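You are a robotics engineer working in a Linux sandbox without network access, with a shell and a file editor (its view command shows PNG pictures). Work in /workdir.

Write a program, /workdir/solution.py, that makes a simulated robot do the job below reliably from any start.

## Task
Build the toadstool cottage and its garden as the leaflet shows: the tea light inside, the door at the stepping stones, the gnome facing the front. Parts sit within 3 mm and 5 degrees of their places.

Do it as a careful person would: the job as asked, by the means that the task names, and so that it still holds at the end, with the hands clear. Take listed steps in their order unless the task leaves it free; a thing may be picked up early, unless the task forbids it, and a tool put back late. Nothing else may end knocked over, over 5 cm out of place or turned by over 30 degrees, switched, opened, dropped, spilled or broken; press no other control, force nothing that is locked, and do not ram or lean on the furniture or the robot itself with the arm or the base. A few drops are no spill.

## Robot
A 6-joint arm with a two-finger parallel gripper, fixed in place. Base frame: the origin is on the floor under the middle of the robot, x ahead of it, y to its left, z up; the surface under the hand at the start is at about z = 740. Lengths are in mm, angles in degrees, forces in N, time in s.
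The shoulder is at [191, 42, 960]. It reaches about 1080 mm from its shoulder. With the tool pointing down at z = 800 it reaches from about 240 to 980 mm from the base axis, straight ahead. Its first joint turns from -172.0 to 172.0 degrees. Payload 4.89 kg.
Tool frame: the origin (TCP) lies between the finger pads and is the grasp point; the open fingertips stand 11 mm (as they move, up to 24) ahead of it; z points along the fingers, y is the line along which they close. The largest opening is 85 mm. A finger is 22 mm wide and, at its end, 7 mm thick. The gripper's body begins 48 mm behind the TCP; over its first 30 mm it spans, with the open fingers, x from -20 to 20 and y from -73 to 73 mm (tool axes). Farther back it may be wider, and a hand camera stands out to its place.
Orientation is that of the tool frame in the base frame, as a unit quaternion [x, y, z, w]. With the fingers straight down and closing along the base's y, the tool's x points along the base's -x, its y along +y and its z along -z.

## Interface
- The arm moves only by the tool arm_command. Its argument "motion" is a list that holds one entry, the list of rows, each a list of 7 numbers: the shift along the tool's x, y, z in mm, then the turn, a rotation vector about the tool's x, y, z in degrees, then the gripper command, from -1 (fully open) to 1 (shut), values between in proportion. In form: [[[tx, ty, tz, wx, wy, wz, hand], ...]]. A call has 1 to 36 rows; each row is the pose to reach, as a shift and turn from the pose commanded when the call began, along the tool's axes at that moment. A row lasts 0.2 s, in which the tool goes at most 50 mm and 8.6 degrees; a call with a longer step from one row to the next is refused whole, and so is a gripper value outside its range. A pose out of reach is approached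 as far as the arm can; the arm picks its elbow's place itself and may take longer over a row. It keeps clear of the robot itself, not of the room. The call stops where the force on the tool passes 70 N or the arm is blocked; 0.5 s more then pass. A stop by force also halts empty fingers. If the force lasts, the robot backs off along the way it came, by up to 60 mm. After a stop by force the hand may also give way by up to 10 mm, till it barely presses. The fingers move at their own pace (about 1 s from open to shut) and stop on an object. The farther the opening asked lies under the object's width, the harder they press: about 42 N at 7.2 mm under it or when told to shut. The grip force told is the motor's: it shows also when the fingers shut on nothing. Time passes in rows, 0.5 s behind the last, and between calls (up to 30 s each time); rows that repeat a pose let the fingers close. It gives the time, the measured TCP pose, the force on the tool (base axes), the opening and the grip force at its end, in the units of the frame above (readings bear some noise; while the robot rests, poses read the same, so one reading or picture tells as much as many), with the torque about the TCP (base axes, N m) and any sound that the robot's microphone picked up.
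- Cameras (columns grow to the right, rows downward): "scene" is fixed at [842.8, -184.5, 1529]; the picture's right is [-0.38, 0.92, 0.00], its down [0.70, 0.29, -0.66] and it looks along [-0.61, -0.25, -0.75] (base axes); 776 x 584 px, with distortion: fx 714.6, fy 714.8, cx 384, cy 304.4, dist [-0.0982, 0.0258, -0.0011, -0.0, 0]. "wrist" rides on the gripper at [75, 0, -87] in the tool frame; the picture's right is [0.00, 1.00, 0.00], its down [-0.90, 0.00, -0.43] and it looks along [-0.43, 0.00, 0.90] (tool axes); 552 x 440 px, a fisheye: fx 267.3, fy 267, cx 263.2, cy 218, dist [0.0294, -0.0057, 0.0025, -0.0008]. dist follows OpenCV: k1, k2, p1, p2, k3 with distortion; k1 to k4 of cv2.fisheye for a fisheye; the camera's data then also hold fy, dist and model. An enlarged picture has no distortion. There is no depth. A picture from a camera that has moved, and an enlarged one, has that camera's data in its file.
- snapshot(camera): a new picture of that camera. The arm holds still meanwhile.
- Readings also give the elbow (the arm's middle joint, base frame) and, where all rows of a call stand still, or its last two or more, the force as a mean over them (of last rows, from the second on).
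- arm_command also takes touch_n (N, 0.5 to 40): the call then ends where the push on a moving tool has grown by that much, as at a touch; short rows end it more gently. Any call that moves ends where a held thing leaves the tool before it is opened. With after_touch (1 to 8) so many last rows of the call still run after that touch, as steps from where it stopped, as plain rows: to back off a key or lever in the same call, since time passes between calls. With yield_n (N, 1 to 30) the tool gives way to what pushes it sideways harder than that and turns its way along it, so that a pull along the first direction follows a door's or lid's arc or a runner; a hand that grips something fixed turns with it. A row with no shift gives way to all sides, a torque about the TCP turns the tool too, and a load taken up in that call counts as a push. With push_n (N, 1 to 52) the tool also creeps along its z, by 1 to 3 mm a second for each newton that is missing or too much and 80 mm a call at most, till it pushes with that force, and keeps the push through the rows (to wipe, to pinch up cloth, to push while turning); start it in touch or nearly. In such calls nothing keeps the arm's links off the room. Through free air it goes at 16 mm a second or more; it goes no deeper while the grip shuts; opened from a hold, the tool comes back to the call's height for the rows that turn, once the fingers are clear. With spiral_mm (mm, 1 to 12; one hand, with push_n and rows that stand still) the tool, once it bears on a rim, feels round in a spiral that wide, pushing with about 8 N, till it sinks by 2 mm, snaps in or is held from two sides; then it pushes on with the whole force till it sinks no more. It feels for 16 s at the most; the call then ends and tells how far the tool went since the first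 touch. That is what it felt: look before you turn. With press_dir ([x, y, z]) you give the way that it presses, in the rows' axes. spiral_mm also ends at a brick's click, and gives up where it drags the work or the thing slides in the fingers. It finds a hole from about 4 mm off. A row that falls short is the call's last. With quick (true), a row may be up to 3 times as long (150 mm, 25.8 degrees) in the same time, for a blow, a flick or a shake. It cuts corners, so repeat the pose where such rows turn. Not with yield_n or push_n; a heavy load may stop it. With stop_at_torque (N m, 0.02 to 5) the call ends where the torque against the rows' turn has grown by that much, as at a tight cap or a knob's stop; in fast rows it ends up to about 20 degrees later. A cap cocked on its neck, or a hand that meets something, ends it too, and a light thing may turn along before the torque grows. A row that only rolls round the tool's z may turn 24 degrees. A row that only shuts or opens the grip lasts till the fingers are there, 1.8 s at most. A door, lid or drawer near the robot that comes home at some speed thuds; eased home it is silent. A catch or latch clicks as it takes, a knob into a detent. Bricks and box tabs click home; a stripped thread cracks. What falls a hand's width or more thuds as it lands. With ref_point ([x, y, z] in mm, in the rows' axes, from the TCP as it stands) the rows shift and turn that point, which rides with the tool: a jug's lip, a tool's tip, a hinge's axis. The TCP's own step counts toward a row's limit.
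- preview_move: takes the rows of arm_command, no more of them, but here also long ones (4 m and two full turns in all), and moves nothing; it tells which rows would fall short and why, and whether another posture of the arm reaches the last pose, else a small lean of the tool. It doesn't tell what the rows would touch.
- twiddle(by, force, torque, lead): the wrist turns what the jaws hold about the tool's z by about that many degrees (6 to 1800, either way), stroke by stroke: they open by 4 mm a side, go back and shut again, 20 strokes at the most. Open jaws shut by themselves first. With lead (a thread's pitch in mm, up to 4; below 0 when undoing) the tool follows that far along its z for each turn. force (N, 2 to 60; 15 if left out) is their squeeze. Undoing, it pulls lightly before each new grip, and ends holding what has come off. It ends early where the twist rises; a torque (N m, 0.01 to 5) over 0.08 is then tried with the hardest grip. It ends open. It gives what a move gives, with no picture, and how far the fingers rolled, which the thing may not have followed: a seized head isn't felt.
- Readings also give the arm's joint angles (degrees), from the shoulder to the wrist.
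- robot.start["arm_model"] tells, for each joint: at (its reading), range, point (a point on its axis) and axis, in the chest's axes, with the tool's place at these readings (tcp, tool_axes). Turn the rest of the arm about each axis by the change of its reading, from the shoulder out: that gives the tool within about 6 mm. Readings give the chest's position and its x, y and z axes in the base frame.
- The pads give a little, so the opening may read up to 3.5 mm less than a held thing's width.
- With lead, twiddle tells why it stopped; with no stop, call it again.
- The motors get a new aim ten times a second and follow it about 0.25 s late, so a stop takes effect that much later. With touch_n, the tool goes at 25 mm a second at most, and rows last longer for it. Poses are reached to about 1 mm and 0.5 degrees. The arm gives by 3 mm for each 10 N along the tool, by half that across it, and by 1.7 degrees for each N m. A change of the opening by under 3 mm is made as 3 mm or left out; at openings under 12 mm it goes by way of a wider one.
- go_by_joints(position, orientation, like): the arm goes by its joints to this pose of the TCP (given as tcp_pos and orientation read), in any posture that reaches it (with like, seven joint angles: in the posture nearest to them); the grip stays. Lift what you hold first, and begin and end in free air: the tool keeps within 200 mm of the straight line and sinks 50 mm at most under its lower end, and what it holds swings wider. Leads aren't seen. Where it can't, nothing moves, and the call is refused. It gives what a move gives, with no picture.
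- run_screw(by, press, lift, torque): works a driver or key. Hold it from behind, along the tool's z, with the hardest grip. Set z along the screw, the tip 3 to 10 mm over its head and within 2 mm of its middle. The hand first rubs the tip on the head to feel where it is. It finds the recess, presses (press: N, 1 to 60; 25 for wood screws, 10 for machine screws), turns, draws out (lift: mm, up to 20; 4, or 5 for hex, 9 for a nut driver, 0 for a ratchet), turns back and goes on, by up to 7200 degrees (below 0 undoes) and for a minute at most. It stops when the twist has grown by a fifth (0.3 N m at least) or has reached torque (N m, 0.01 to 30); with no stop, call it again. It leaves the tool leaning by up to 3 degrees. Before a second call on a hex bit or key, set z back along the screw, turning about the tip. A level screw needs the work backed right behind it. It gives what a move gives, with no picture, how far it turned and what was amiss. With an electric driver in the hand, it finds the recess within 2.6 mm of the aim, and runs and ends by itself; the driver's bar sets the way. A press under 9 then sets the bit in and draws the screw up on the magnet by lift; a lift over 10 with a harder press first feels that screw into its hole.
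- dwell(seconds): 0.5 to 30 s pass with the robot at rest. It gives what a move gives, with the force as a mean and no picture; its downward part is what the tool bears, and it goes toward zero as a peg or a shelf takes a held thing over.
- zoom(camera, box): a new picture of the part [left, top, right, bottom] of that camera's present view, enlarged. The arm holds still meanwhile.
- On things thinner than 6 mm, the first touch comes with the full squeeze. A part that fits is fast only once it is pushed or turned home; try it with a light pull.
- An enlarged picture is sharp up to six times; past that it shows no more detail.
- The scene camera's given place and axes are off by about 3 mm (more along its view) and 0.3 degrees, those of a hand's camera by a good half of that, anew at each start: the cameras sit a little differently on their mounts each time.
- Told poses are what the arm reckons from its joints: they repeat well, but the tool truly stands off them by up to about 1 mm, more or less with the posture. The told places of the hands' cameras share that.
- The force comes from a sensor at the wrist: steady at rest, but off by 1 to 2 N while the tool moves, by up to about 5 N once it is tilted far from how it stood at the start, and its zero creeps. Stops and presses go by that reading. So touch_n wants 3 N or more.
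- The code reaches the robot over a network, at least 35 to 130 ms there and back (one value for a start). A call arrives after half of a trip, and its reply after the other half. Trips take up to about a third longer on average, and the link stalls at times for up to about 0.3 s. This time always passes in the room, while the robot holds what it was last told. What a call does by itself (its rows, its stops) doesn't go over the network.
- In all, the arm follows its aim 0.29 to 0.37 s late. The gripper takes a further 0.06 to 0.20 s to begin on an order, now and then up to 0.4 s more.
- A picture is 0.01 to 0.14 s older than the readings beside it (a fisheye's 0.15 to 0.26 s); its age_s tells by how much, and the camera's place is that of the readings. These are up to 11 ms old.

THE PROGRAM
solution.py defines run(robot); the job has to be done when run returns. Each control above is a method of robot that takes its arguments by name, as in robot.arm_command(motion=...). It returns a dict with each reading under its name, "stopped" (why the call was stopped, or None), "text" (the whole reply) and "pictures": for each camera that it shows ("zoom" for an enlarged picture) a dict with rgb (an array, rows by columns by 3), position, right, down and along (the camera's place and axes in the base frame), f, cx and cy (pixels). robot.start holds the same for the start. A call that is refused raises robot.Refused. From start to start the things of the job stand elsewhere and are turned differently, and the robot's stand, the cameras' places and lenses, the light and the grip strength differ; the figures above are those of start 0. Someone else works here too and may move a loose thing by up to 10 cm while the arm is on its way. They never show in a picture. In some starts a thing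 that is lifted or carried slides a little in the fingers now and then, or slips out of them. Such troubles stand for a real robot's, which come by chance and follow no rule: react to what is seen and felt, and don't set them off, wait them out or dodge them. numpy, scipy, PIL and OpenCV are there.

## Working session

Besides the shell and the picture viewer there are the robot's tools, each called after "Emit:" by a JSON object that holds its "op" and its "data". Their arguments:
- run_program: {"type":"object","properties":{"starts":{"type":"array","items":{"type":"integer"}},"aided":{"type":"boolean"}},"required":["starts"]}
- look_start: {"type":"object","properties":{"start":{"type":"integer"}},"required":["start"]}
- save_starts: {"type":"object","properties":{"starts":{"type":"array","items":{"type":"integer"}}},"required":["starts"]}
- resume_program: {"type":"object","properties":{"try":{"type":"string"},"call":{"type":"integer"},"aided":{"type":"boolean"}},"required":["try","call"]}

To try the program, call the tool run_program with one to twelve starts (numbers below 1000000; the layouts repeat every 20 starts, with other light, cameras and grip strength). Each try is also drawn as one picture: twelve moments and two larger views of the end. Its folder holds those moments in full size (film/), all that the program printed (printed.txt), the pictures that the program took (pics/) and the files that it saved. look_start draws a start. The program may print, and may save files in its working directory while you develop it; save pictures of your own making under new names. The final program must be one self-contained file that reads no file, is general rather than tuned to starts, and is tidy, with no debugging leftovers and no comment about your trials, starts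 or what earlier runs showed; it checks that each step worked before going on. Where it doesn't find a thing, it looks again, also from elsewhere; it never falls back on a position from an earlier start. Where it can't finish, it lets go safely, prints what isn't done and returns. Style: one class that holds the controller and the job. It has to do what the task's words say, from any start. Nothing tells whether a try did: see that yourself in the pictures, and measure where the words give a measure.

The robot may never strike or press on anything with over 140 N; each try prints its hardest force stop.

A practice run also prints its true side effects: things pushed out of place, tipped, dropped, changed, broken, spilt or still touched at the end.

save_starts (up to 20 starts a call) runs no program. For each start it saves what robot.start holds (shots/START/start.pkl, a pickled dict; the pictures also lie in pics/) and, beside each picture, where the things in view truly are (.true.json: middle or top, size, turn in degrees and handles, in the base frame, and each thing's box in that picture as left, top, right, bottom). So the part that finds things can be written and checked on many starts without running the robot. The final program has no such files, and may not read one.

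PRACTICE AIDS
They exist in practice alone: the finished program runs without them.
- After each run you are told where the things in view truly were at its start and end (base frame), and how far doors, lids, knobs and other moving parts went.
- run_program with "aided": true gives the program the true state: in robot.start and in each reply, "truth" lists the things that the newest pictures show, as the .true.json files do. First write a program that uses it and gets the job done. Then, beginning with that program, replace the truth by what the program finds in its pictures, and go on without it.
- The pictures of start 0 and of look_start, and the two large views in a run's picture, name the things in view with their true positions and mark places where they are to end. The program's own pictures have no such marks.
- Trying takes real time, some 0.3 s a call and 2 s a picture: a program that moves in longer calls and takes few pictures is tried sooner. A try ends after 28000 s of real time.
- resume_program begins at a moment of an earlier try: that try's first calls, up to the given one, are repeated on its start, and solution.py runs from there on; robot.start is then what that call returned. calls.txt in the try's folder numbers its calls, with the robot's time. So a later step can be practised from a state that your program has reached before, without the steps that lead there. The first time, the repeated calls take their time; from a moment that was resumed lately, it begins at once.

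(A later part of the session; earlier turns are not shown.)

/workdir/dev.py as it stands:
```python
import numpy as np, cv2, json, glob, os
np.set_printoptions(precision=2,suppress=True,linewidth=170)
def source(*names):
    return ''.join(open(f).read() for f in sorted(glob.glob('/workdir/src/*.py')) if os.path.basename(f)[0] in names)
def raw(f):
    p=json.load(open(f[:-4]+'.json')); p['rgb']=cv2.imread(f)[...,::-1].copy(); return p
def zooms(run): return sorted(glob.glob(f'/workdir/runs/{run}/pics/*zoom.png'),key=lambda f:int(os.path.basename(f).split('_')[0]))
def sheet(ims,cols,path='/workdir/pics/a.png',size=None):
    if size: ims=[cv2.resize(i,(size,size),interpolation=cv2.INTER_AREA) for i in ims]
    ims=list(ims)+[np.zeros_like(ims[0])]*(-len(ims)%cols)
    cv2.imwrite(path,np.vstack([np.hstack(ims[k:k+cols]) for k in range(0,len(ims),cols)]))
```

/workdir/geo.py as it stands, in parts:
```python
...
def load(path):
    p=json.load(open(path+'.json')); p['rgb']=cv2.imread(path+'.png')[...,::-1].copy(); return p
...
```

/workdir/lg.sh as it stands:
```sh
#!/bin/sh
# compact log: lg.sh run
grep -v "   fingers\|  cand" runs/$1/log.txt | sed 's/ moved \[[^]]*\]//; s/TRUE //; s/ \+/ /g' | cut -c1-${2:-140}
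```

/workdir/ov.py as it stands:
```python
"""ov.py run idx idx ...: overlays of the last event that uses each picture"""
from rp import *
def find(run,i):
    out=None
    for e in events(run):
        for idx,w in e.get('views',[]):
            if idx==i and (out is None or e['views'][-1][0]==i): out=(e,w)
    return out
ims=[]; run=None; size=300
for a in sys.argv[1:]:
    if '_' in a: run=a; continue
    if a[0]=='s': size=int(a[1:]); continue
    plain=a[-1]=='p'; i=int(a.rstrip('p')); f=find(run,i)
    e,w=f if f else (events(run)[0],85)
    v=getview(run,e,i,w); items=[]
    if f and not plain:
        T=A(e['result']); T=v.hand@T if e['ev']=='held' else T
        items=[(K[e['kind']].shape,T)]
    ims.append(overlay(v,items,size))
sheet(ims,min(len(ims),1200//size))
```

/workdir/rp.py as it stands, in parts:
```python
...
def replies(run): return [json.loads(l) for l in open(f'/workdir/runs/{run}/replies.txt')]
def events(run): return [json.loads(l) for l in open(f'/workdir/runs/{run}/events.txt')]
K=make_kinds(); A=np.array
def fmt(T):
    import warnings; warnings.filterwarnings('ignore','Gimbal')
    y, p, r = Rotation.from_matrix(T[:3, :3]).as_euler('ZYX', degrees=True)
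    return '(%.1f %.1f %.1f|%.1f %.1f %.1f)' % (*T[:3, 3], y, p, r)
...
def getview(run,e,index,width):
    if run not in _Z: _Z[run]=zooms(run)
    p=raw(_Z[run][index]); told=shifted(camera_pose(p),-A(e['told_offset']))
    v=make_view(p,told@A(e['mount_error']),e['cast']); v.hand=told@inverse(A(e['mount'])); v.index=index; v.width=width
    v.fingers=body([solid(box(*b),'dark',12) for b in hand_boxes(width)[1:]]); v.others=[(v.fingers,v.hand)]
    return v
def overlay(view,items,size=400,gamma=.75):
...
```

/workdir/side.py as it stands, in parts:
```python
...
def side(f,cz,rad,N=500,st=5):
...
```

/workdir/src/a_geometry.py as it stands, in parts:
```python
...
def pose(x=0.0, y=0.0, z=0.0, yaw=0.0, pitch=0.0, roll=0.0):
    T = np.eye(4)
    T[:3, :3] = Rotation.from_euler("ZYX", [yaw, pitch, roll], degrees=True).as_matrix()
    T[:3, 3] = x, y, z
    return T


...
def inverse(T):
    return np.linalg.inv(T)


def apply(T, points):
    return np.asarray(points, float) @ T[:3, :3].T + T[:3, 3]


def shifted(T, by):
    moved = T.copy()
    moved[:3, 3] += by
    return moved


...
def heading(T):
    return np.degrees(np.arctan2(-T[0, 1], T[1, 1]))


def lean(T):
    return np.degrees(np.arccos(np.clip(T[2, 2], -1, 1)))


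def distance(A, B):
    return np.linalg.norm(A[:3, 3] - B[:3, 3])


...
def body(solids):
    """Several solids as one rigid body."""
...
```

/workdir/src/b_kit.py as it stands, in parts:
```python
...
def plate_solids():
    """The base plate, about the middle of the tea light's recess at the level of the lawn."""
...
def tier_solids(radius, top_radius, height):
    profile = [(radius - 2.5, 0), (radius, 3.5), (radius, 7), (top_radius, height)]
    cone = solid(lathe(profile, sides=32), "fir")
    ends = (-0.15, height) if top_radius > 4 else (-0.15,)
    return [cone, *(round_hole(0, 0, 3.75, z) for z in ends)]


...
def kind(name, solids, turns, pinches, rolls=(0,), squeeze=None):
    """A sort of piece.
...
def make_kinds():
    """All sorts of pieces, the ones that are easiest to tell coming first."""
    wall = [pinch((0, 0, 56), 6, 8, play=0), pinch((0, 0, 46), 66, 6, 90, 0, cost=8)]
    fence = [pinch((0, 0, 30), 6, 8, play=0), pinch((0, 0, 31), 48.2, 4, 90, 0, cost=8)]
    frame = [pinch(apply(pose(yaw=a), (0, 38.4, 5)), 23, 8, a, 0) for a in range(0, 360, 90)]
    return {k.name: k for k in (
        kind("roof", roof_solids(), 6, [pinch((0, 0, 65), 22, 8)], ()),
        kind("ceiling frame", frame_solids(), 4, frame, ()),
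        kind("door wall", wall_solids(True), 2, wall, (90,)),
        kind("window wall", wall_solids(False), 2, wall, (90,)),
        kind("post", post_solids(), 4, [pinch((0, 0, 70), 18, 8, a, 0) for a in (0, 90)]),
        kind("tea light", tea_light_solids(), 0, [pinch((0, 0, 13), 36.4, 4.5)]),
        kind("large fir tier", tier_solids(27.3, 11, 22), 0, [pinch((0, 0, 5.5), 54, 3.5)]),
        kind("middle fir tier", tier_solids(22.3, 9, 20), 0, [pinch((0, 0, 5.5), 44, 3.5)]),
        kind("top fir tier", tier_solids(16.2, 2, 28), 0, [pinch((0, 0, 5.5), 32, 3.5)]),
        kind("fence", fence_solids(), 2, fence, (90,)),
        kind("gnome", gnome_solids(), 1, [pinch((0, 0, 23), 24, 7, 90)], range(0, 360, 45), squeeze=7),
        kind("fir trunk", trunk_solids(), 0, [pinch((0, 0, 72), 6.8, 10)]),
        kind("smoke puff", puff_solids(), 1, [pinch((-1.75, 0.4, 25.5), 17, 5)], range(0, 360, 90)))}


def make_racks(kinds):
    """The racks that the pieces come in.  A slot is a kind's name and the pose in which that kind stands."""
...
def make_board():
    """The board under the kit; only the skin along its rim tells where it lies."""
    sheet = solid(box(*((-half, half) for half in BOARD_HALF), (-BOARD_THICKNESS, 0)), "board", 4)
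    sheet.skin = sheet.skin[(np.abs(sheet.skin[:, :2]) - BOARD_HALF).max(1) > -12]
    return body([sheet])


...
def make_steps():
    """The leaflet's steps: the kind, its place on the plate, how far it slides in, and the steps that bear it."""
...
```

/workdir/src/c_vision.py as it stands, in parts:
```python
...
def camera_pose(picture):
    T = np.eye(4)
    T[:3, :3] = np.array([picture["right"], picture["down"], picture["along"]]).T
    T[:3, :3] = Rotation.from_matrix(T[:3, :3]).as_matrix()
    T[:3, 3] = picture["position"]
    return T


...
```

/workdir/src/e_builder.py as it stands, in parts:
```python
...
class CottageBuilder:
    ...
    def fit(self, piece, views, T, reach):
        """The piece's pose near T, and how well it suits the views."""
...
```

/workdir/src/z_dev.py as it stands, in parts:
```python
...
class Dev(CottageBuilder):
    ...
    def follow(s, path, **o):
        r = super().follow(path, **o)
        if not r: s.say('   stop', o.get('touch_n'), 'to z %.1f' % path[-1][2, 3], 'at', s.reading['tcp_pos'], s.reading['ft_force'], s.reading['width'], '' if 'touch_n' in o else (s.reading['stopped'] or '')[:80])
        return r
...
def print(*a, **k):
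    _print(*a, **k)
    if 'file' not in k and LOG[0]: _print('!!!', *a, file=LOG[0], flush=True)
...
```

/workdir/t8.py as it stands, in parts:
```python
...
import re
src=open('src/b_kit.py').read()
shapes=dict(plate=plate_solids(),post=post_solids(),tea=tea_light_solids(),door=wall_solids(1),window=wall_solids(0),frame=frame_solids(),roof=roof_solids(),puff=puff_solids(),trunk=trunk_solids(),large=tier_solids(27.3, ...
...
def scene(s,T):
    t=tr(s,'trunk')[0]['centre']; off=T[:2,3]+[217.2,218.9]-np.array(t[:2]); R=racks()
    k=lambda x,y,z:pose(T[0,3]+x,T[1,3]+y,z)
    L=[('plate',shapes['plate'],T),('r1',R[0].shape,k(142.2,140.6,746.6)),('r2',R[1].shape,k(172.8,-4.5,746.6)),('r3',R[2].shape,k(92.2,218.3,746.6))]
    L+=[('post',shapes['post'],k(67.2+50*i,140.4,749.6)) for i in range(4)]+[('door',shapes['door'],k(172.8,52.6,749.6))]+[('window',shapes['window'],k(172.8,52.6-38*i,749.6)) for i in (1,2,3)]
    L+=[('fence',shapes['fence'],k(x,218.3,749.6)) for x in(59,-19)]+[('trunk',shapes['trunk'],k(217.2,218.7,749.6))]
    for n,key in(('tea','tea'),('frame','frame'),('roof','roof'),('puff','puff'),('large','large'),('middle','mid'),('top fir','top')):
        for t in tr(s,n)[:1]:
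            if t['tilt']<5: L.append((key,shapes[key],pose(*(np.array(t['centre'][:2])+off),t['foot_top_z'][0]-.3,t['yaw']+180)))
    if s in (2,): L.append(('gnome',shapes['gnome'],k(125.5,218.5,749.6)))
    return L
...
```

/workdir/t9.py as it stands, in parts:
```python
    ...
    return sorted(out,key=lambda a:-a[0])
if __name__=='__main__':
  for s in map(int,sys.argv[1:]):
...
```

View /workdir/pics/a.png

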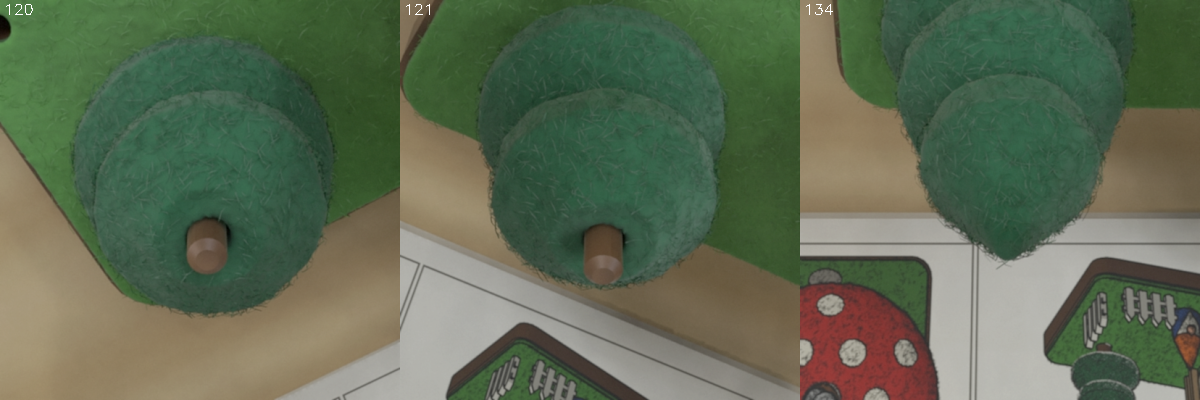

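```bash
cd /workdir && python - <<'EOF'
from side import *
D='runs/008_start1/'
I=[side(D+n+'.npz',cz,r,400) for n,cz,r in [('large_a',15,32),('mid_a',15,28),('top_a',12,22),('large_b',15,32),('gnome_a',15,36),('gnome_b',15,36)]]
cv2.imwrite('pics/a.png',np.vstack([np.hstack(I[:3]),np.hstack(I[3:])]))
EOF
```

```text
(no output)
```

View /workdir/pics/a.png

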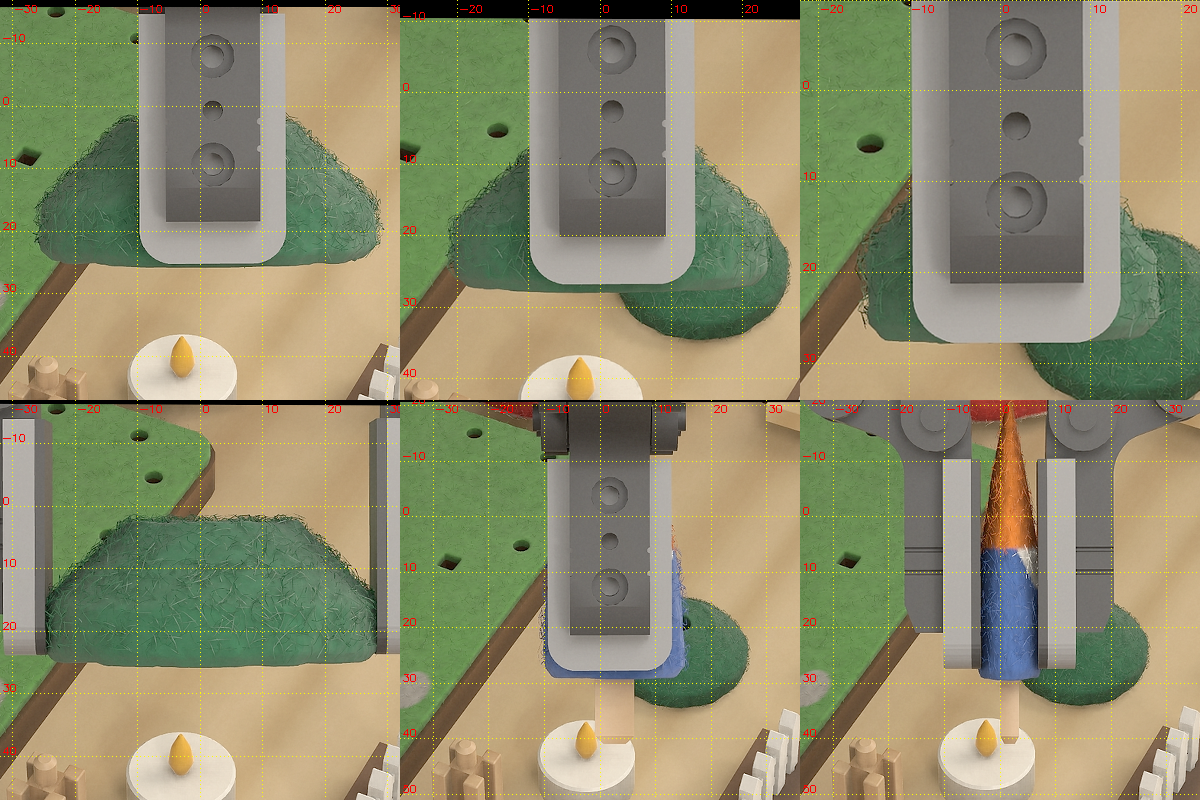

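```bash
cd /workdir && python - <<'EOF'
p='src/b_kit.py'; s=open(p).read()
s=s.replace('''    profile = [(radius - 2.5, 0), (radius, 3.5), (radius, 7), (top_radius, height)]
''','''    profile = [(radius - 2, 0), (radius - 0.6, 1), (radius, 3.5), (radius, 8.6), (top_radius + 0.5, height - 0.5),
               (top_radius - 1, height)]
''')
s=s.replace("tier_solids(27.3, 11, 22)","tier_solids(27.2, 14.4, 22)").replace("tier_solids(22.3, 9, 20)","tier_solids(22.2, 11.5, 20)").replace("tier_solids(16.2, 2, 28)","tier_solids(16.2, 2.1, 28)")
open(p,'w').write(s)
EOF
./lg.sh 016_start2 130 | grep -B5 -A9 "slipped" | head -50
```

```text
 389 388 STEP window wall cpu 40
 395 392 fit window wall [57] (494.7 -738.9 750.1|-0.7 0.0 0.0) 0.79 d=[ 0.3 0.9 -0.1] yaw 0 tilt 0
 397 392 plan 0.5s cost 0.7 grip (0.0 0.0 72.0|0.0 0.0 0.0) 20 hand (359.8 -715.2 838.1|-90.0 0.0 0.0)
 402 396 fit window wall [57, 58] (494.8 -738.9 750.1|0.1 0.0 0.0) 0.79 d=[ 0.2 0.9 -0.1] yaw 0 tilt 0
 413 411 held [59] 5.9 (-0.1 -0.4 -72.4|-0.2 -0.0 -0.3) 0.57 d=[ 0.1 0.9 -0.2] yaw 0 tilt 0
!!! Trying again: the window wall slipped out of the fingers.
 452 437 fit window wall [64] (494.0 -738.8 750.1|179.1 0.0 0.0) 0.80 d=[ 1. 0.8 -0.1] yaw 0 tilt 0
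 454 437 plan 0.7s cost 0.7 grip (0.0 0.0 72.0|180.0 0.0 0.0) 20 hand (359.8 -715.2 838.1|-90.0 0.0 0.0)
 459 442 fit window wall [64, 65] (494.2 -738.8 750.1|-179.9 0.0 0.0) 0.80 d=[ 0.8 0.8 -0.1] yaw 0 tilt 0
 470 456 held [66] 5.9 (0.9 -0.4 -72.1|-179.9 -0.0 0.3) 0.58 d=[ 0.7 0.8 -0.2] yaw 0 tilt 0
 475 461 held [66] 5.9 (-0.1 -0.6 -71.8|179.9 -0.9 0.5) 0.58 d=[ 1.2 -37.1 -0.6] yaw 0 tilt 0
 475 461 held [67] 5.9 (3.7 -0.4 -73.5|179.9 1.8 0.4) 0.70 d=[0.4 1.9 1. ] yaw -90 tilt 0
 475 461 held [67] 5.9 (0.9 -0.4 -72.1|-179.9 -0.0 0.3) 0.69 d=[ 0.3 0.2 -0.4] yaw -90 tilt 0
 482 476 stop 4 to z 835.2 at [360.4, -714.6, 838.4] [0.1, -0.4, 0.3] 5.9 
 483 476 held [68] 5.9 (0.7 -0.3 -71.9|179.5 0.8 0.3) 0.45 d=[-0.6 -0.5 -0.4] yaw -90 tilt 0
--
 887 892 fit middle fir tier [123] (174.1 -466.2 747.1|-0.1 0.0 0.0) 0.04 d=[-17.1 -85.8 -0. ] yaw -57 tilt 0
 914 907 fit middle fir tier [128] (156.3 -552.9 747.1|0.0 0.0 0.0) 0.77 d=[ 0.7 0.9 -0. ] yaw -57 tilt 0
 916 907 plan 1.3s cost 0.2 grip (0.0 0.0 23.6|-105.0 0.0 0.0) 58 hand (197.8 -740.7 829.7|-119.9 0.0 0.0)
 921 911 fit middle fir tier [128, 129] (156.4 -552.9 747.1|0.0 0.0 0.0) 0.75 d=[ 0.6 0.9 -0. ] yaw -57 tilt 0
 928 920 held [130] 42.7 (0.0 -0.1 -23.7|105.1 -0.3 -0.2) 0.62 d=[-0.4 0.7 -0.2] yaw -57 tilt 0
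!!! Trying again: the middle fir tier slipped out of the fingers.
 957 936 fit middle fir tier [135] (155.9 -552.2 747.1|0.0 0.0 0.0) 0.77 d=[ 0.1 0.2 -0. ] yaw -59 tilt 0
 959 936 plan 1.3s cost 0.2 grip (0.0 0.0 23.6|-105.0 0.0 0.0) 58 hand (197.8 -740.7 829.7|-119.9 0.0 0.0)
 964 940 fit middle fir tier [135, 136] (156.2 -552.3 747.1|0.0 0.0 0.0) 0.75 d=[-0.2 0.3 -0. ] yaw -59 tilt 0
 975 954 held [137] 42.3 (0.1 0.1 -24.2|105.0 -0.6 0.1) 0.60 d=[ 0.2 0.3 -0.1] yaw -59 tilt 0
 980 958 held [137] 42.3 (0.7 -0.1 -23.2|104.9 0.8 -4.0) 0.64 d=[ 41.3 -187.8 113. ] yaw -74 tilt 1
 980 958 held [138] 42.3 (0.8 -0.1 -23.3|104.9 0.7 -3.9) 0.64 d=[-0.3 0.1 -0.8] yaw -74 tilt 1
 980 958 held [138] 42.3 (0.1 0.2 -24.2|105.0 -1.1 -0.1) 0.60 d=[-0.4 0.2 0. ] yaw -74 tilt 1
 987 971 stop 4 to z 827.3 at [198.3, -740.8, 830.0] [1.0, -0.4, 1.7] 42.3 
 988 971 held [139] 42.3 (0.7 -0.1 -23.2|105.0 0.5 -4.0) 0.61 d=[-0.1 0.7 -1. ] yaw -74 tilt 1
```

```bash
cd /workdir && cat > t17.py <<'EOF'
from rp import *
import collections
names={'post':'post','gnome':'gnome','fence':'fence'}
for run in sys.argv[1:]:
    R=replies(run); zt=[r.get('truth') for n,k,r in R if n=='zoom']
    for i,(n,k,r) in enumerate(R):
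        if r.get('stopped') and 'left the tool' in r['stopped']: print(run,i,r['stopped'][:40],k['motion'],r['width'],r['tcp_pos'],R[i+1][2].get('width'),r['text'][-70:])
    seq=collections.OrderedDict(); cur=None
    for e in events(run):
        if e['ev']=='fit': cur=None; continue
        idx,w=e['views'][0]
        if cur is None: cur=seq.setdefault((e['kind'],idx),{})
        if idx in cur: continue
        p=json.load(open(zooms(run)[idx][:-4]+'.json')); hand=shifted(camera_pose(p),-A(e['told_offset']))@inverse(A(e['mount']))
        c=apply(hand@A(e['start']),K[e['kind']].shape.middle)
        L=[t for t in zt[idx] if all(w in t['name'] for w in e['kind'].split()) and 'centre' in t]
        if not L: continue
        t=min(L,key=lambda t:np.linalg.norm(t['centre']-c))
        cur[idx]=(apply(inverse(hand),t['centre']),t['tilt'],w)
    for (k,i),d in seq.items():
        v=list(d.values())
        if len(v)>1 and (max(np.abs(a[0]-v[0][0]).max() for a in v)>2.0 or max(a[1] for a in v)>2):
            print(run[4:],k,' '.join('%d:%s t%d'%(j,np.round(a[0]-v[0][0]).astype(int),a[1]) for j,a in list(d.items())[:6]))
EOF
python t17.py 016_start{1,2,3,5,6,7,8} | cut -c1-250
```

```text
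start1 top fir tier 131:[0 0 0] t0 132:[1 1 0] t4 133:[1 0 0] t3
start1 top fir tier 136:[0 0 0] t1 137:[0 0 0] t3 138:[0 1 0] t0 139:[-1  0  1] t0
016_start2 930 stopped in row 1: the held thing left th [3, [-0.03, -0.25, -89.1, -0.0, 0.0, -0.0, 1.0]] 0.7 [156.5, -552.6, 802.3] None e held thing left the tool; the commanded pose is now the measured one
start2 tea light 45:[0 0 0] t0 46:[ 0  0 -3] t1 47:[ 0  0 -3] t1
start2 top fir tier 144:[0 0 0] t1 145:[0 0 0] t3 146:[0 0 0] t4
016_start3 1057 stopped in row 3: the held thing left th [3, [0.0, 0.0, 0.0, -0.0, -0.0, 0.0, 0.6]] 21.2 [366.1, -589.6, 787.8] None e held thing left the tool; the commanded pose is now the measured one
016_start5 1042 stopped in row 1: the held thing left th [1, [-6.21, 0.01, -23.18, -0.0, 0.0, 0.0, 0.6]] 16.8 [524.7, -404.8, 811.9] None e held thing left the tool; the commanded pose is now the measured one
016_start5 1052 stopped in row 1: the held thing left th [1, [0.21, -0.0, 0.77, 0.0, -0.0, 0.0, 0.6]] 18.0 [523.8, -403.4, 802.0] None e held thing left the tool; the commanded pose is now the measured oneTraceback (most recent call last):
  File "/workdir/t17.py", line 7, in <module>
    if r.get('stopped') and 'left the tool' in r['stopped']: print(run,i,r['stopped'][:40],k['motion'],r['width'],r['tcp_pos'],R[i+1][2].get('width'),r['text'][-70:])
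                                                                                                                               ~^^^^^
IndexError: list index out of range
```

```bash
cd /workdir && sed -i "s/,R\[i+1\]\[2\].get('width'),r\['text'\]\[-70:\])/)/" t17.py && python t17.py 016_start{5,6,7,8} | cut -c1-200; python - <<'EOF'
from rp import *
def show(run,a,b):
    for i,(n,k,r) in enumerate(replies(run)):
        if a<=i<=b: print(i,n,k.get('motion',''),k.get('touch_n',''),r.get('tcp_pos'),r.get('width'),r.get('gripper_force'),r.get('ft_force'),(r.get('stopped') or '')[:45],r.get('sound',''),r.get('time_s'))
show('016_start2',410,417); print(); show('016_start3',1053,1059)
print(replies('016_start2')[930][2].keys())
EOF
```

```text
016_start5 1042 stopped in row 1: the held thing left th [1, [-6.21, 0.01, -23.18, -0.0, 0.0, 0.0, 0.6]] 16.8 [524.7, -404.8, 811.9]
016_start5 1052 stopped in row 1: the held thing left th [1, [0.21, -0.0, 0.77, 0.0, -0.0, 0.0, 0.6]] 18.0 [523.8, -403.4, 802.0]
016_start5 1347 stopped in row 1: the held thing left th [1, [-1.81, 0.01, -6.66, 0.0, 0.0, -0.0, 0.6]] 16.3 [525.0, -405.4, 804.2]
start5 top fir tier 124:[0 0 0] t0 125:[0 0 1] t2 126:[-1  0  0] t3
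start6 middle fir tier 118:[0 0 0] t0 119:[0 0 0] t2 120:[ 0 -1  0] t3
start7 post 24:[0 0 0] t0 25:[ 1  0 -3] t1 26:[ 1  0 -3] t0
start7 smoke puff 96:[0 0 0] t3 97:[ 0  0 -1] t1 98:[0 0 0] t1
start8 top fir tier 132:[0 0 0] t0 133:[0 0 0] t5
410 arm_command [2, [0.35, 0.32, -0.45, 0.0, 0.0, 0.0, 0.53]]  [494.9, -738.6, 822.5] 19.9 0.1 [-0.2, 0.1, -0.1]   407.8
411 arm_command [3, [0.0, -0.0, 0.0, 0.0, 0.0, 0.0, 1.0]]  [494.9, -738.6, 822.5] 5.9 35.4 [-0.2, 0.0, -0.2]   409.6
412 zoom   None None None None   None
413 arm_command [1, [-0.0, -0.05, -24.0, 0.0, 0.0, 0.0, 1.0]]  [494.7, -738.2, 845.9] 5.9 3.7 [-0.5, 0.4, -0.6]   410.6
414 preview_move [6, [135.01, 21.9, -84.65, -0.33, -0.15, 89.45, 1.0]]  None None None None   None
415 arm_command [3, [-0.0, -0.17, -84.6, 0.0, 0.0, -0.0, 1.0]]  [494.9, -738.7, 931.2] 1.8 1.4 [-0.1, 0.0, -0.3]   412.1
416 preview_move [3, [-51.03, 32.05, -12.5, -0.1, 0.06, 64.31, -1.0]]  None None None None   None
417 preview_move [5, [-51.03, 32.05, -12.5, -0.1, 0.06, 64.31, -1.0]]  None None None None   None

1053 arm_command [2, [-0.15, 0.01, -0.27, -0.0, -0.0, 0.0, 0.11]]  [366.5, -589.3, 787.3] 38.4 0.0 [0.2, 0.6, -0.7]   1178.8
1054 arm_command [2, [-0.17, 0.01, -0.2, -0.0, -0.0, 0.0, 0.11]]  [366.6, -590.1, 787.6] 38.4 0.1 [0.1, 0.1, -0.6]   1179.9
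1055 arm_command [2, [0.28, -0.18, 0.14, -0.0, -0.0, 0.0, 0.11]]  [366.5, -590.1, 787.6] 38.4 0.1 [0.1, 0.1, -0.5]   1181.1
1056 arm_command [2, [0.3, -0.11, 0.14, -0.0, -0.0, 0.0, 0.11]]  [366.0, -589.5, 787.7] 38.4 0.1 [0.4, 0.0, -0.8]   1182.2
1057 arm_command [3, [0.0, 0.0, 0.0, -0.0, -0.0, 0.0, 0.6]]  [366.1, -589.6, 787.8] 21.2 12.2 [0.4, 0.3, -0.7] stopped in row 3: the held thing left the too  1184.6
1058 zoom   None None None None   None
1059 arm_command [1, [6.27, 0.01, -23.17, -0.0, 0.0, -0.0, 0.6]]  [365.9, -589.1, 811.7] 17.6 4.2 [-0.1, 0.5, -1.6]   1185.8
dict_keys(['stopped', 'text', 'time_s', 'tcp_pos', 'orientation', 'ft_force', 'wrist_torque', 'width', 'gripper_force', 'joint angles', 'elbow', "joints allow a turn about the tool's z of", 'chest position', 'chest axes', 'stopped in row 1', 'pictures'])
```

```bash
cd /workdir && for s in 2 6 3; do ./lg.sh 016_start$s 125 | sed -n '/STEP gnome/,$p' | grep -v "stop [34]" | head -14 | tail -11;  ./lg.sh 016_start$s 125 | sed -n '/STEP gnome/,$p' | grep "stop [34]" | head -4; done
```

```text
1172 1154 fit gnome [163, 164, 165] (447.6 -497.4 750.1|1.5 0.0 0.0) 0.65 
1174 1154 plan 26.3s cost 4.2 grip (-2.5 4.4 41.9|-60.0 -15.0 0.0) 38 hand (243.2 -661.3 796.0|-59.9 -15.0 0.0)
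1179 1177 fit gnome [163, 164, 165, 166] (447.7 -497.5 750.1|1.3 0.0 0.0) 0.65 
1196 1200 held [167] 18.5 (-2.9 -1.0 -43.2|61.2 7.5 11.0) 0.29 
1196 1200 held [168] 18.5 (-3.8 -0.4 -43.0|61.0 8.1 12.9) 0.40 
!!! Trying again: the gnome does not go in.
1416 1468 held [167] 18.5 (-2.9 -1.0 -43.2|61.2 7.5 11.0) 0.29 
1416 1468 held [169] 18.5 (-1.8 -1.5 -44.1|61.2 6.3 9.8) 0.19 
!!! Trying again: the gnome does not go in.
1636 1728 held [167] 18.5 (-2.9 -1.0 -43.2|61.2 7.5 11.0) 0.29 
1636 1728 held [170] 18.5 (-9.1 -0.8 -40.9|61.9 9.2 17.0) 0.12 
1199 1206 stop 3 to z 793.1 at [243.7, -661.4, 806.9] [-0.5, -1.0, 1.2] 18.5 
1202 1209 stop 3 to z 793.1 at [244.6, -660.9, 806.8] [-0.3, -0.7, 1.1] 18.5 
1209 1218 stop 3 to z 793.1 at [243.6, -660.6, 807.0] [-0.6, -0.8, 1.0] 18.5 
1216 1226 stop 3 to z 793.1 at [243.6, -660.3, 807.1] [-0.2, -0.8, 0.9] 18.5 
1089 1196 fit gnome [146, 147, 148] (436.2 -428.7 746.6|126.9 0.0 0.0) 0.64 
1091 1196 plan 32.1s cost 5.3 grip (-3.6 3.6 41.9|135.0 15.0 0.0) 38 hand (292.4 -561.2 795.5|135.2 15.0 0.0)
1096 1224 fit gnome [146, 147, 148, 149] (436.3 -428.7 746.6|126.0 0.0 0.0) 0.64 
1113 1250 held [150] 18.8 (6.7 1.0 -41.7|-134.1 10.3 10.1) 0.50 
1113 1250 held [151] 18.5 (6.9 -0.1 -42.9|-134.2 9.1 10.3) 0.33 
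!!! Trying again: the gnome does not go in.
1328 1516 held [150] 18.8 (6.7 1.0 -41.7|-134.1 10.3 10.1) 0.50 
1328 1516 held [152] 18.8 (8.4 0.6 -40.8|-133.5 12.8 12.9) 0.36 
1336 1528 held [153] 18.8 (8.5 0.8 -41.3|-133.6 12.4 12.5) 0.40 
1336 1528 seated (0.0 -0.1 -0.2|0.3 -0.1 0.1)
1344 1536 fit gnome [154] (433.8 -428.0 746.6|74.1 0.0 0.0) 0.06 
1120 1260 stop 3 to z 791.9 at [292.9, -561.8, 805.8] [0.4, -1.2, 0.2] 18.5 
1123 1264 stop 3 to z 791.9 at [294.1, -561.9, 806.6] [-0.1, -0.6, 0.2] 18.8 
1130 1272 stop 3 to z 791.9 at [293.7, -561.4, 806.2] [-0.3, -0.5, -0.2] 18.5 
1136 1280 stop 3 to z 791.9 at [292.9, -561.8, 805.6] [0.7, -1.8, -0.5] 18.5 
1040 1138 fit gnome [143, 144, 145] (367.6 -584.6 745.6|121.3 0.0 0.0) 0.64 
1042 1138 plan 30.8s cost 5.2 grip (-3.6 3.6 41.9|135.0 15.0 0.0) 38 hand (191.3 -710.6 794.5|135.1 15.0 0.0)
1048 1168 fit gnome [143, 144, 145, 146] (367.6 -584.7 745.6|121.9 0.0 0.0) 0.65 
1057 1185 stop None to z 787.7 at [366.1, -589.6, 787.8] [0.4, 0.3, -0.7] 21.2 stopped in row 3: the held thing left the tool
!!! Trying again: the gnome slipped out of the fingers.
1086 1204 fit gnome [152] (367.4 -583.9 745.6|-157.6 0.0 0.0) 0.68 
1092 1210 fit gnome [152, 153] (367.2 -583.8 745.6|-156.9 0.0 0.0) 0.68 
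1098 1215 fit gnome [152, 153, 154] (367.1 -584.0 745.6|116.6 0.0 0.0) 0.64 
1100 1215 plan 29.7s cost 5.2 grip (-3.6 3.6 41.9|135.0 15.0 0.0) 38 hand (191.3 -710.6 794.5|135.1 15.0 0.0)
1106 1245 fit gnome [152, 153, 154, 155] (367.1 -584.0 745.6|116.0 0.0 0.0) 0.64 
1123 1270 held [156] 18.1 (6.5 -0.1 -43.6|-134.1 9.4 9.5) 0.55 
1130 1281 stop 3 to z 790.9 at [191.3, -711.2, 803.9] [-0.7, 0.2, -0.3] 18.1 
1133 1285 stop 3 to z 790.9 at [192.0, -710.6, 804.9] [-0.4, -0.1, -0.1] 18.1 
1140 1293 stop 3 to z 790.9 at [191.9, -709.6, 804.6] [-0.5, -0.3, 0.2] 18.1 
1147 1302 stop 3 to z 790.9 at [191.4, -709.7, 803.8] [-0.2, 0.3, -0.6] 18.1 
```

```bash
cd /workdir && python ov.py s400 016_start2 167 168 169 016_start6 150 151 152
```

```text
(no output)
```

View /workdir/pics/a.png

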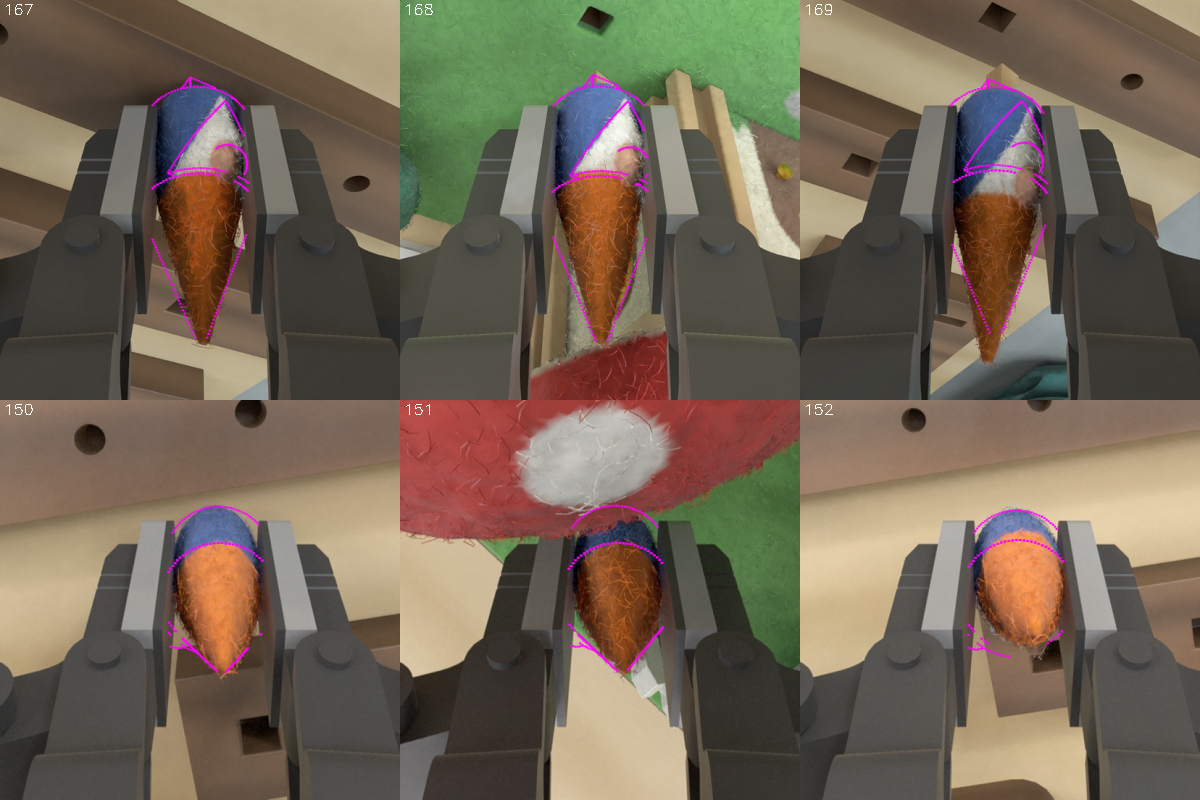

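```bash
cd /workdir && python - <<'EOF'
from rp import *
run='016_start2'
e=[e for e in events(run) if e['ev']=='held' and e['views'][0][0]==168][0]
v=getview(run,e,168,18.5); sh=body(plate_solids())
a=overlay(v,[(sh,A(e['plate'])),(K['gnome'].shape,v.hand@A(e['start']))],1600)[0:500,550:1050]
e2=[e for e in events(run) if e['ev']=='held' and e['views'][0][0]==169][0]
v=getview(run,e2,169,18.5)
b=overlay(v,[(K['gnome'].shape,v.hand@A(e2['start']))],1600)[0:500,550:1050]
sheet([a,b],2)
R=replies(run)
print([ (r['tcp_pos'][2]) for n,k,r in R[1196:1416] if r.get('stopped')])
print([ (r['tcp_pos'][2]) for n,k,r in replies('016_start6')[1113:1328] if r.get('stopped')])
print([ (r['tcp_pos'][2]) for n,k,r in replies('016_start3')[1123:1175] if r.get('stopped')])
print(R[1199][2]['stopped'], R[1199][2]['wrist_torque'])
EOF
```

```text
[806.9, 806.8, 807.0, 807.1, 807.0, 806.7, 806.7, 806.8, 806.6, 806.9, 806.4, 806.9, 806.4, 806.7, 806.9, 806.4, 806.7, 806.4, 806.6, 806.8, 806.8, 806.1, 806.9, 806.4, 806.5, 806.8, 806.4, 806.8, 806.6, 806.5, 806.7, 806.3, 806.5, 806.7, 806.2, 806.5, 806.3]
[805.8, 806.6, 806.2, 805.6, 805.7, 806.1, 805.8, 806.9, 805.9, 807.2, 806.1, 806.7, 806.9, 806.7, 806.8, 805.9, 806.6, 806.3, 806.7, 806.9, 806.7, 806.0, 806.8, 806.8, 806.0, 806.7, 806.0, 806.3, 806.7, 805.8, 806.5, 806.4, 806.6, 806.8, 805.4, 806.7, 806.6]
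[803.9, 804.9, 804.6, 803.8, 793.9]
stopped in row 9: the force on the tool changed by as much as was asked; the commanded pose now lies on the row's line, as far along as the tool got [0.09, -0.09, 0.05]
```

View /workdir/pics/a.png

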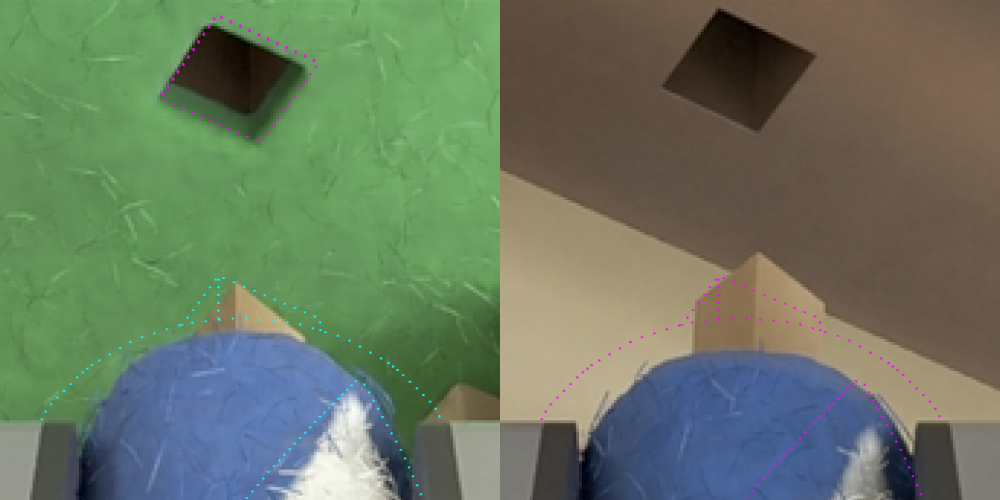

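```bash
cd /workdir; ./lg.sh 016_start7 125 | awk '/STEP fence/{n++} n==2' | grep -v "stop [48]" | head -12; python - <<'EOF'
from rp import *
R=replies('016_start7')
st=[(i,r['tcp_pos'],r['ft_force']) for i,(n,k,r) in enumerate(R) if r.get('stopped') and i>1000]
print([(i,p[2]) for i,p,f in st[:60]])
EOF
```

```text
 958 1014 STEP fence cpu 84
 964 1020 fit fence [136] (431.6 -446.3 749.6|-0.1 0.0 0.0) 0.66 
 966 1020 plan 2.1s cost 0.4 grip (0.0 0.0 46.0|0.0 0.0 0.0) 20 hand (255.7 -592.9 799.6|0.1 0.0 0.0)
 971 1024 fit fence [136, 137] (431.5 -446.6 749.6|0.3 0.0 0.0) 0.68 
 982 1039 held [138] 5.9 (0.7 0.2 -46.7|-0.1 0.0 0.5) 0.48 
 988 1045 held [138] 5.9 (-0.1 0.2 -45.7|-0.3 0.3 0.4) 0.48 
 988 1045 held [139] 5.9 (-0.1 0.0 -46.2|-0.5 0.6 0.3) 0.36 
 988 1045 held [139] 5.9 (0.7 0.3 -46.7|-0.1 0.0 0.6) 0.38 
 997 1060 stop 14 to z 797.3 at [255.2, -592.7, 804.6] [0.2, -0.4, 1.2] 5.9 
1003 1069 stop 14 to z 797.3 at [255.5, -593.0, 804.4] [0.2, -0.2, 1.2] 5.9 
1012 1083 stop 14 to z 797.3 at [255.3, -592.6, 804.4] [0.6, -0.8, 1.4] 5.9 
1056 1133 stop 14 to z 797.3 at [255.7, -591.9, 804.6] [0.1, -0.6, 1.5] 5.9 
[(1001, 804.5), (1002, 804.5), (1003, 804.4), (1010, 804.5), (1011, 804.5), (1012, 804.4), (1016, 815.2), (1019, 815.9), (1026, 816.1), (1033, 815.7), (1040, 815.9), (1047, 815.5), (1054, 804.7), (1055, 804.6), (1056, 804.6), (1061, 816.3), (1068, 804.8), (1069, 804.7), (1070, 804.5), (1077, 816.7), (1084, 815.6), (1087, 815.5), (1090, 816.3), (1093, 804.7), (1094, 804.6), (1095, 804.5), (1102, 816.3), (1109, 816.2), (1112, 816.2), (1115, 815.5), (1122, 816.3), (1125, 815.7), (1132, 816.2), (1139, 816.5), (1146, 804.4), (1147, 804.3), (1148, 804.3), (1155, 816.1), (1162, 816.3), (1169, 816.2), (1176, 816.3), (1183, 814.8), (1190, 816.2), (1197, 816.2), (1204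, 816.0), (1211, 816.1), (1218, 814.9), (1225, 816.3), (1237, 801.1), (1238, 801.1), (1239, 801.0), (1244, 801.4), (1245, 801.2), (1246, 801.1), (1253, 801.2), (1254, 801.1), (1255, 801.0), (1262, 811.5), (1265, 812.4), (1270, 812.0)]
```

```bash
cd /workdir && cat > reg.py <<'EOF'
"""reg.py kindfilter runs...: re-run logged 'fit' events with the present source; errors against truth"""
from rp import *
exec(source('e'))
import warnings; warnings.filterwarnings('ignore')
PS=body(plate_solids()); BOARD=make_board(); STEPS=make_steps(); RACKS=make_racks(K)
def builder(e):
    b=object.__new__(CottageBuilder); b.kinds=K; b.steps=STEPS; b.plate=A(e['plate']); b.plate_shape=PS
    b.fixtures=[(BOARD,b.plate@pose(-52,-20,-19)),(PS,b.plate)]
    b.pieces=[Record(kind=K[n],at=None if T is None else A(T)) for n,T in e['pieces']]
    b.slots=[]
    for r,(u,v,yaw) in zip(RACKS,((92.2,218.9,0),(142.2,140.4,0),(173.2,-4.1,0),(-278,174,0))):
        T=b.plate@pose(u,v,-19,yaw); b.fixtures.append((r.bare,T)); b.slots+=[(n,T@S) for n,S in r.slots]
    return b
def truth_of(zt,idx,name,T):
    c=apply(T,K[name].shape.middle)
    L=[t for t in zt[idx] or [] if all(w in t['name'] for w in name.split()) and 'centre' in t]
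    return min(L,key=lambda t:np.linalg.norm(t['centre']-c)) if L else None
if __name__=='__main__':
    stats={}
    for run in sys.argv[2:]:
        zt=[r.get('truth') for n,k,r in replies(run) if n=='zoom']
        for e in events(run):
            if e['ev']!='fit' or not re.search(sys.argv[1],e['kind']): continue
            b=builder(e); T0=A(e['start']); name=e['kind']
            near=[p for p in b.pieces if p.kind.name==name]
            piece=min(near,key=lambda p:30 if p.at is None else distance(p.at,T0))
            vs=[getview(run,e,i,w) for i,w in e['views']]
            t=truth_of(zt,e['views'][-1][0],name,T0)
            if t and e['reach']==0 and lean(T0)<10 and np.linalg.norm(t['centre']-apply(T0,K[name].shape.middle))<8: T0=pose(*T0[:2,3],t['foot_top_z'][0]-.3,heading(T0))
            T,m=b.fit(piece,vs,T0,e['reach'])
            d=t['centre']-apply(T,K[name].shape.middle) if t else np.zeros(3)
            placed=distance(T0,b.plate@pose(-60,0,30))<135 and T0[2,3]>b.plate[2,3]-15
            if np.linalg.norm(d)<20: stats.setdefault((name,placed,len(vs)),[]).append((m,*d,lean(T)))
            if np.abs(d).max()>2 or m<.5 or lean(T)>2: print('  ',run,name,[i for i,w in e['views']],fmt(T),'%.2f (was %.2f)'%(m,e['merit']),d.round(1))
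    for k,v in sorted(stats.items()):
        v=A(v); print(k,len(v),'merit min %.2f med %.2f'%(v[:,0].min(),np.median(v[:,0])),'d',np.median(v[:,1:4],0).round(1),v[:,1:4].std(0).round(1))
EOF
python reg.py tier 016_start{1,2,3,5,6,7,8} 2>&1 | cut -c1-150
```

```text
   016_start2 middle fir tier [121, 122] (166.8 -478.3 747.1|-0.1 0.0 0.0) 0.38 (was 0.34) [ -9.8 -73.7  -0. ]
   016_start2 middle fir tier [123] (174.2 -468.5 747.1|-0.1 0.0 0.0) 0.02 (was 0.04) [-17.2 -83.5  -0. ]
   016_start2 top fir tier [142] (457.7 -452.3 740.4|-0.0 0.0 0.0) 0.61 (was 0.61) [-6.7  4.3  6.7]
   016_start6 top fir tier [123] (186.4 -353.5 739.9|-0.0 0.0 0.0) 0.61 (was 0.64) [-4.4  6.5  7.2]
   016_start6 top fir tier [123, 124] (187.3 -354.0 739.7|-0.0 -1.5 1.9) 0.42 (was 0.45) [-4.9  7.4  7.4]
   016_start6 top fir tier [125] (177.9 -354.6 739.9|-0.0 0.0 0.0) 0.61 (was 0.61) [4.1 7.6 7.2]
   016_start6 top fir tier [125, 126] (182.3 -346.3 748.6|0.1 2.2 1.8) 0.68 (was 0.61) [-0.8 -0.3 -1.5]
   016_start8 top fir tier [130, 131] (251.2 -687.4 831.7|-14.9 1.4 0.2) 0.55 (was 0.56) [-3.5 -1.5 -5.6]
   016_start8 top fir tier [138] (239.8 -690.6 786.5|-17.2 44.9 -179.6) 0.00 (was 0.16) [16.6 -2.4 63.4]
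   016_start8 top fir tier [138, 139] (241.6 -688.8 784.9|-17.3 42.6 -174.6) 0.01 (was 0.21) [13.9 -5.3 65.3]
   016_start8 top fir tier [138, 139, 140] (241.7 -689.2 786.2|-16.7 45.5 -172.6) 0.02 (was 0.03) [14.2 -5.3 63.4]
   016_start8 top fir tier [141] (255.9 -696.5 790.0|143.2 51.3 -167.4) 0.26 (was 0.20) [-15.6  15.2  58.5]
   016_start8 top fir tier [141, 142] (257.9 -690.8 791.6|141.5 45.0 -170.1) 0.39 (was 0.34) [-17.    8.7  58.1]
   016_start8 top fir tier [141, 142, 143] (257.3 -692.9 793.1|140.4 39.8 -173.1) 0.48 (was 0.42) [-16.1   9.8  57.5]
   016_start8 top fir tier [152] (247.2 -746.1 747.0|-0.0 0.0 0.0) 0.01 (was 0.01) [-0.2 56.1 79.1]
   016_start8 top fir tier [153] (258.7 -746.2 747.0|0.0 0.0 0.0) 0.01 (was 0.01) [-11.7  56.2  79.1]
   016_start8 top fir tier [154] (232.7 -722.5 747.0|-0.0 0.0 0.0) 0.01 (was 0.02) [14.3 32.5 79.1]
('large fir tier', np.False_, 1) 7 merit min 0.76 med 0.77 d [-0.7  0.1  0.4] [0.4 0.5 0.5]
('large fir tier', np.False_, 2) 7 merit min 0.80 med 0.80 d [-0.8 -0.   0.4] [0.5 0.4 0.5]
('large fir tier', np.True_, 1) 1 merit min 0.76 med 0.76 d [-0.6 -0.4  0.4] [0. 0. 0.]
('large fir tier', np.True_, 2) 7 merit min 0.75 med 0.76 d [-0.3  0.2  0.4] [0.3 0.4 0.5]
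('middle fir tier', np.False_, 1) 9 merit min 0.76 med 0.78 d [-0.3  0.7  0.5] [0.4 0.5 0.5]
('middle fir tier', np.False_, 2) 8 merit min 0.78 med 0.79 d [-0.2  0.3  0.5] [0.4 0.5 0.5]
('middle fir tier', np.True_, 1) 2 merit min 0.71 med 0.72 d [-0.8  0.4  0.6] [0.3 0.2 0.6]
('middle fir tier', np.True_, 2) 7 merit min 0.71 med 0.72 d [0.2 0.2 0.5] [0.6 0.4 0.5]
('top fir tier', np.False_, 1) 9 merit min 0.61 med 0.75 d [-0.4  0.9  1.2] [2.9 2.8 2.9]
('top fir tier', np.False_, 2) 9 merit min 0.42 med 0.74 d [-0.3  0.3  0.7] [1.6 2.3 2.5]
('top fir tier', np.True_, 1) 2 merit min 0.65 med 0.67 d [0.2 0.9 0.6] [0.5 0.2 0.6]
('top fir tier', np.True_, 2) 8 merit min 0.55 med 0.67 d [-0.2  0.3  0.5] [1.3 0.8 2.1]
```

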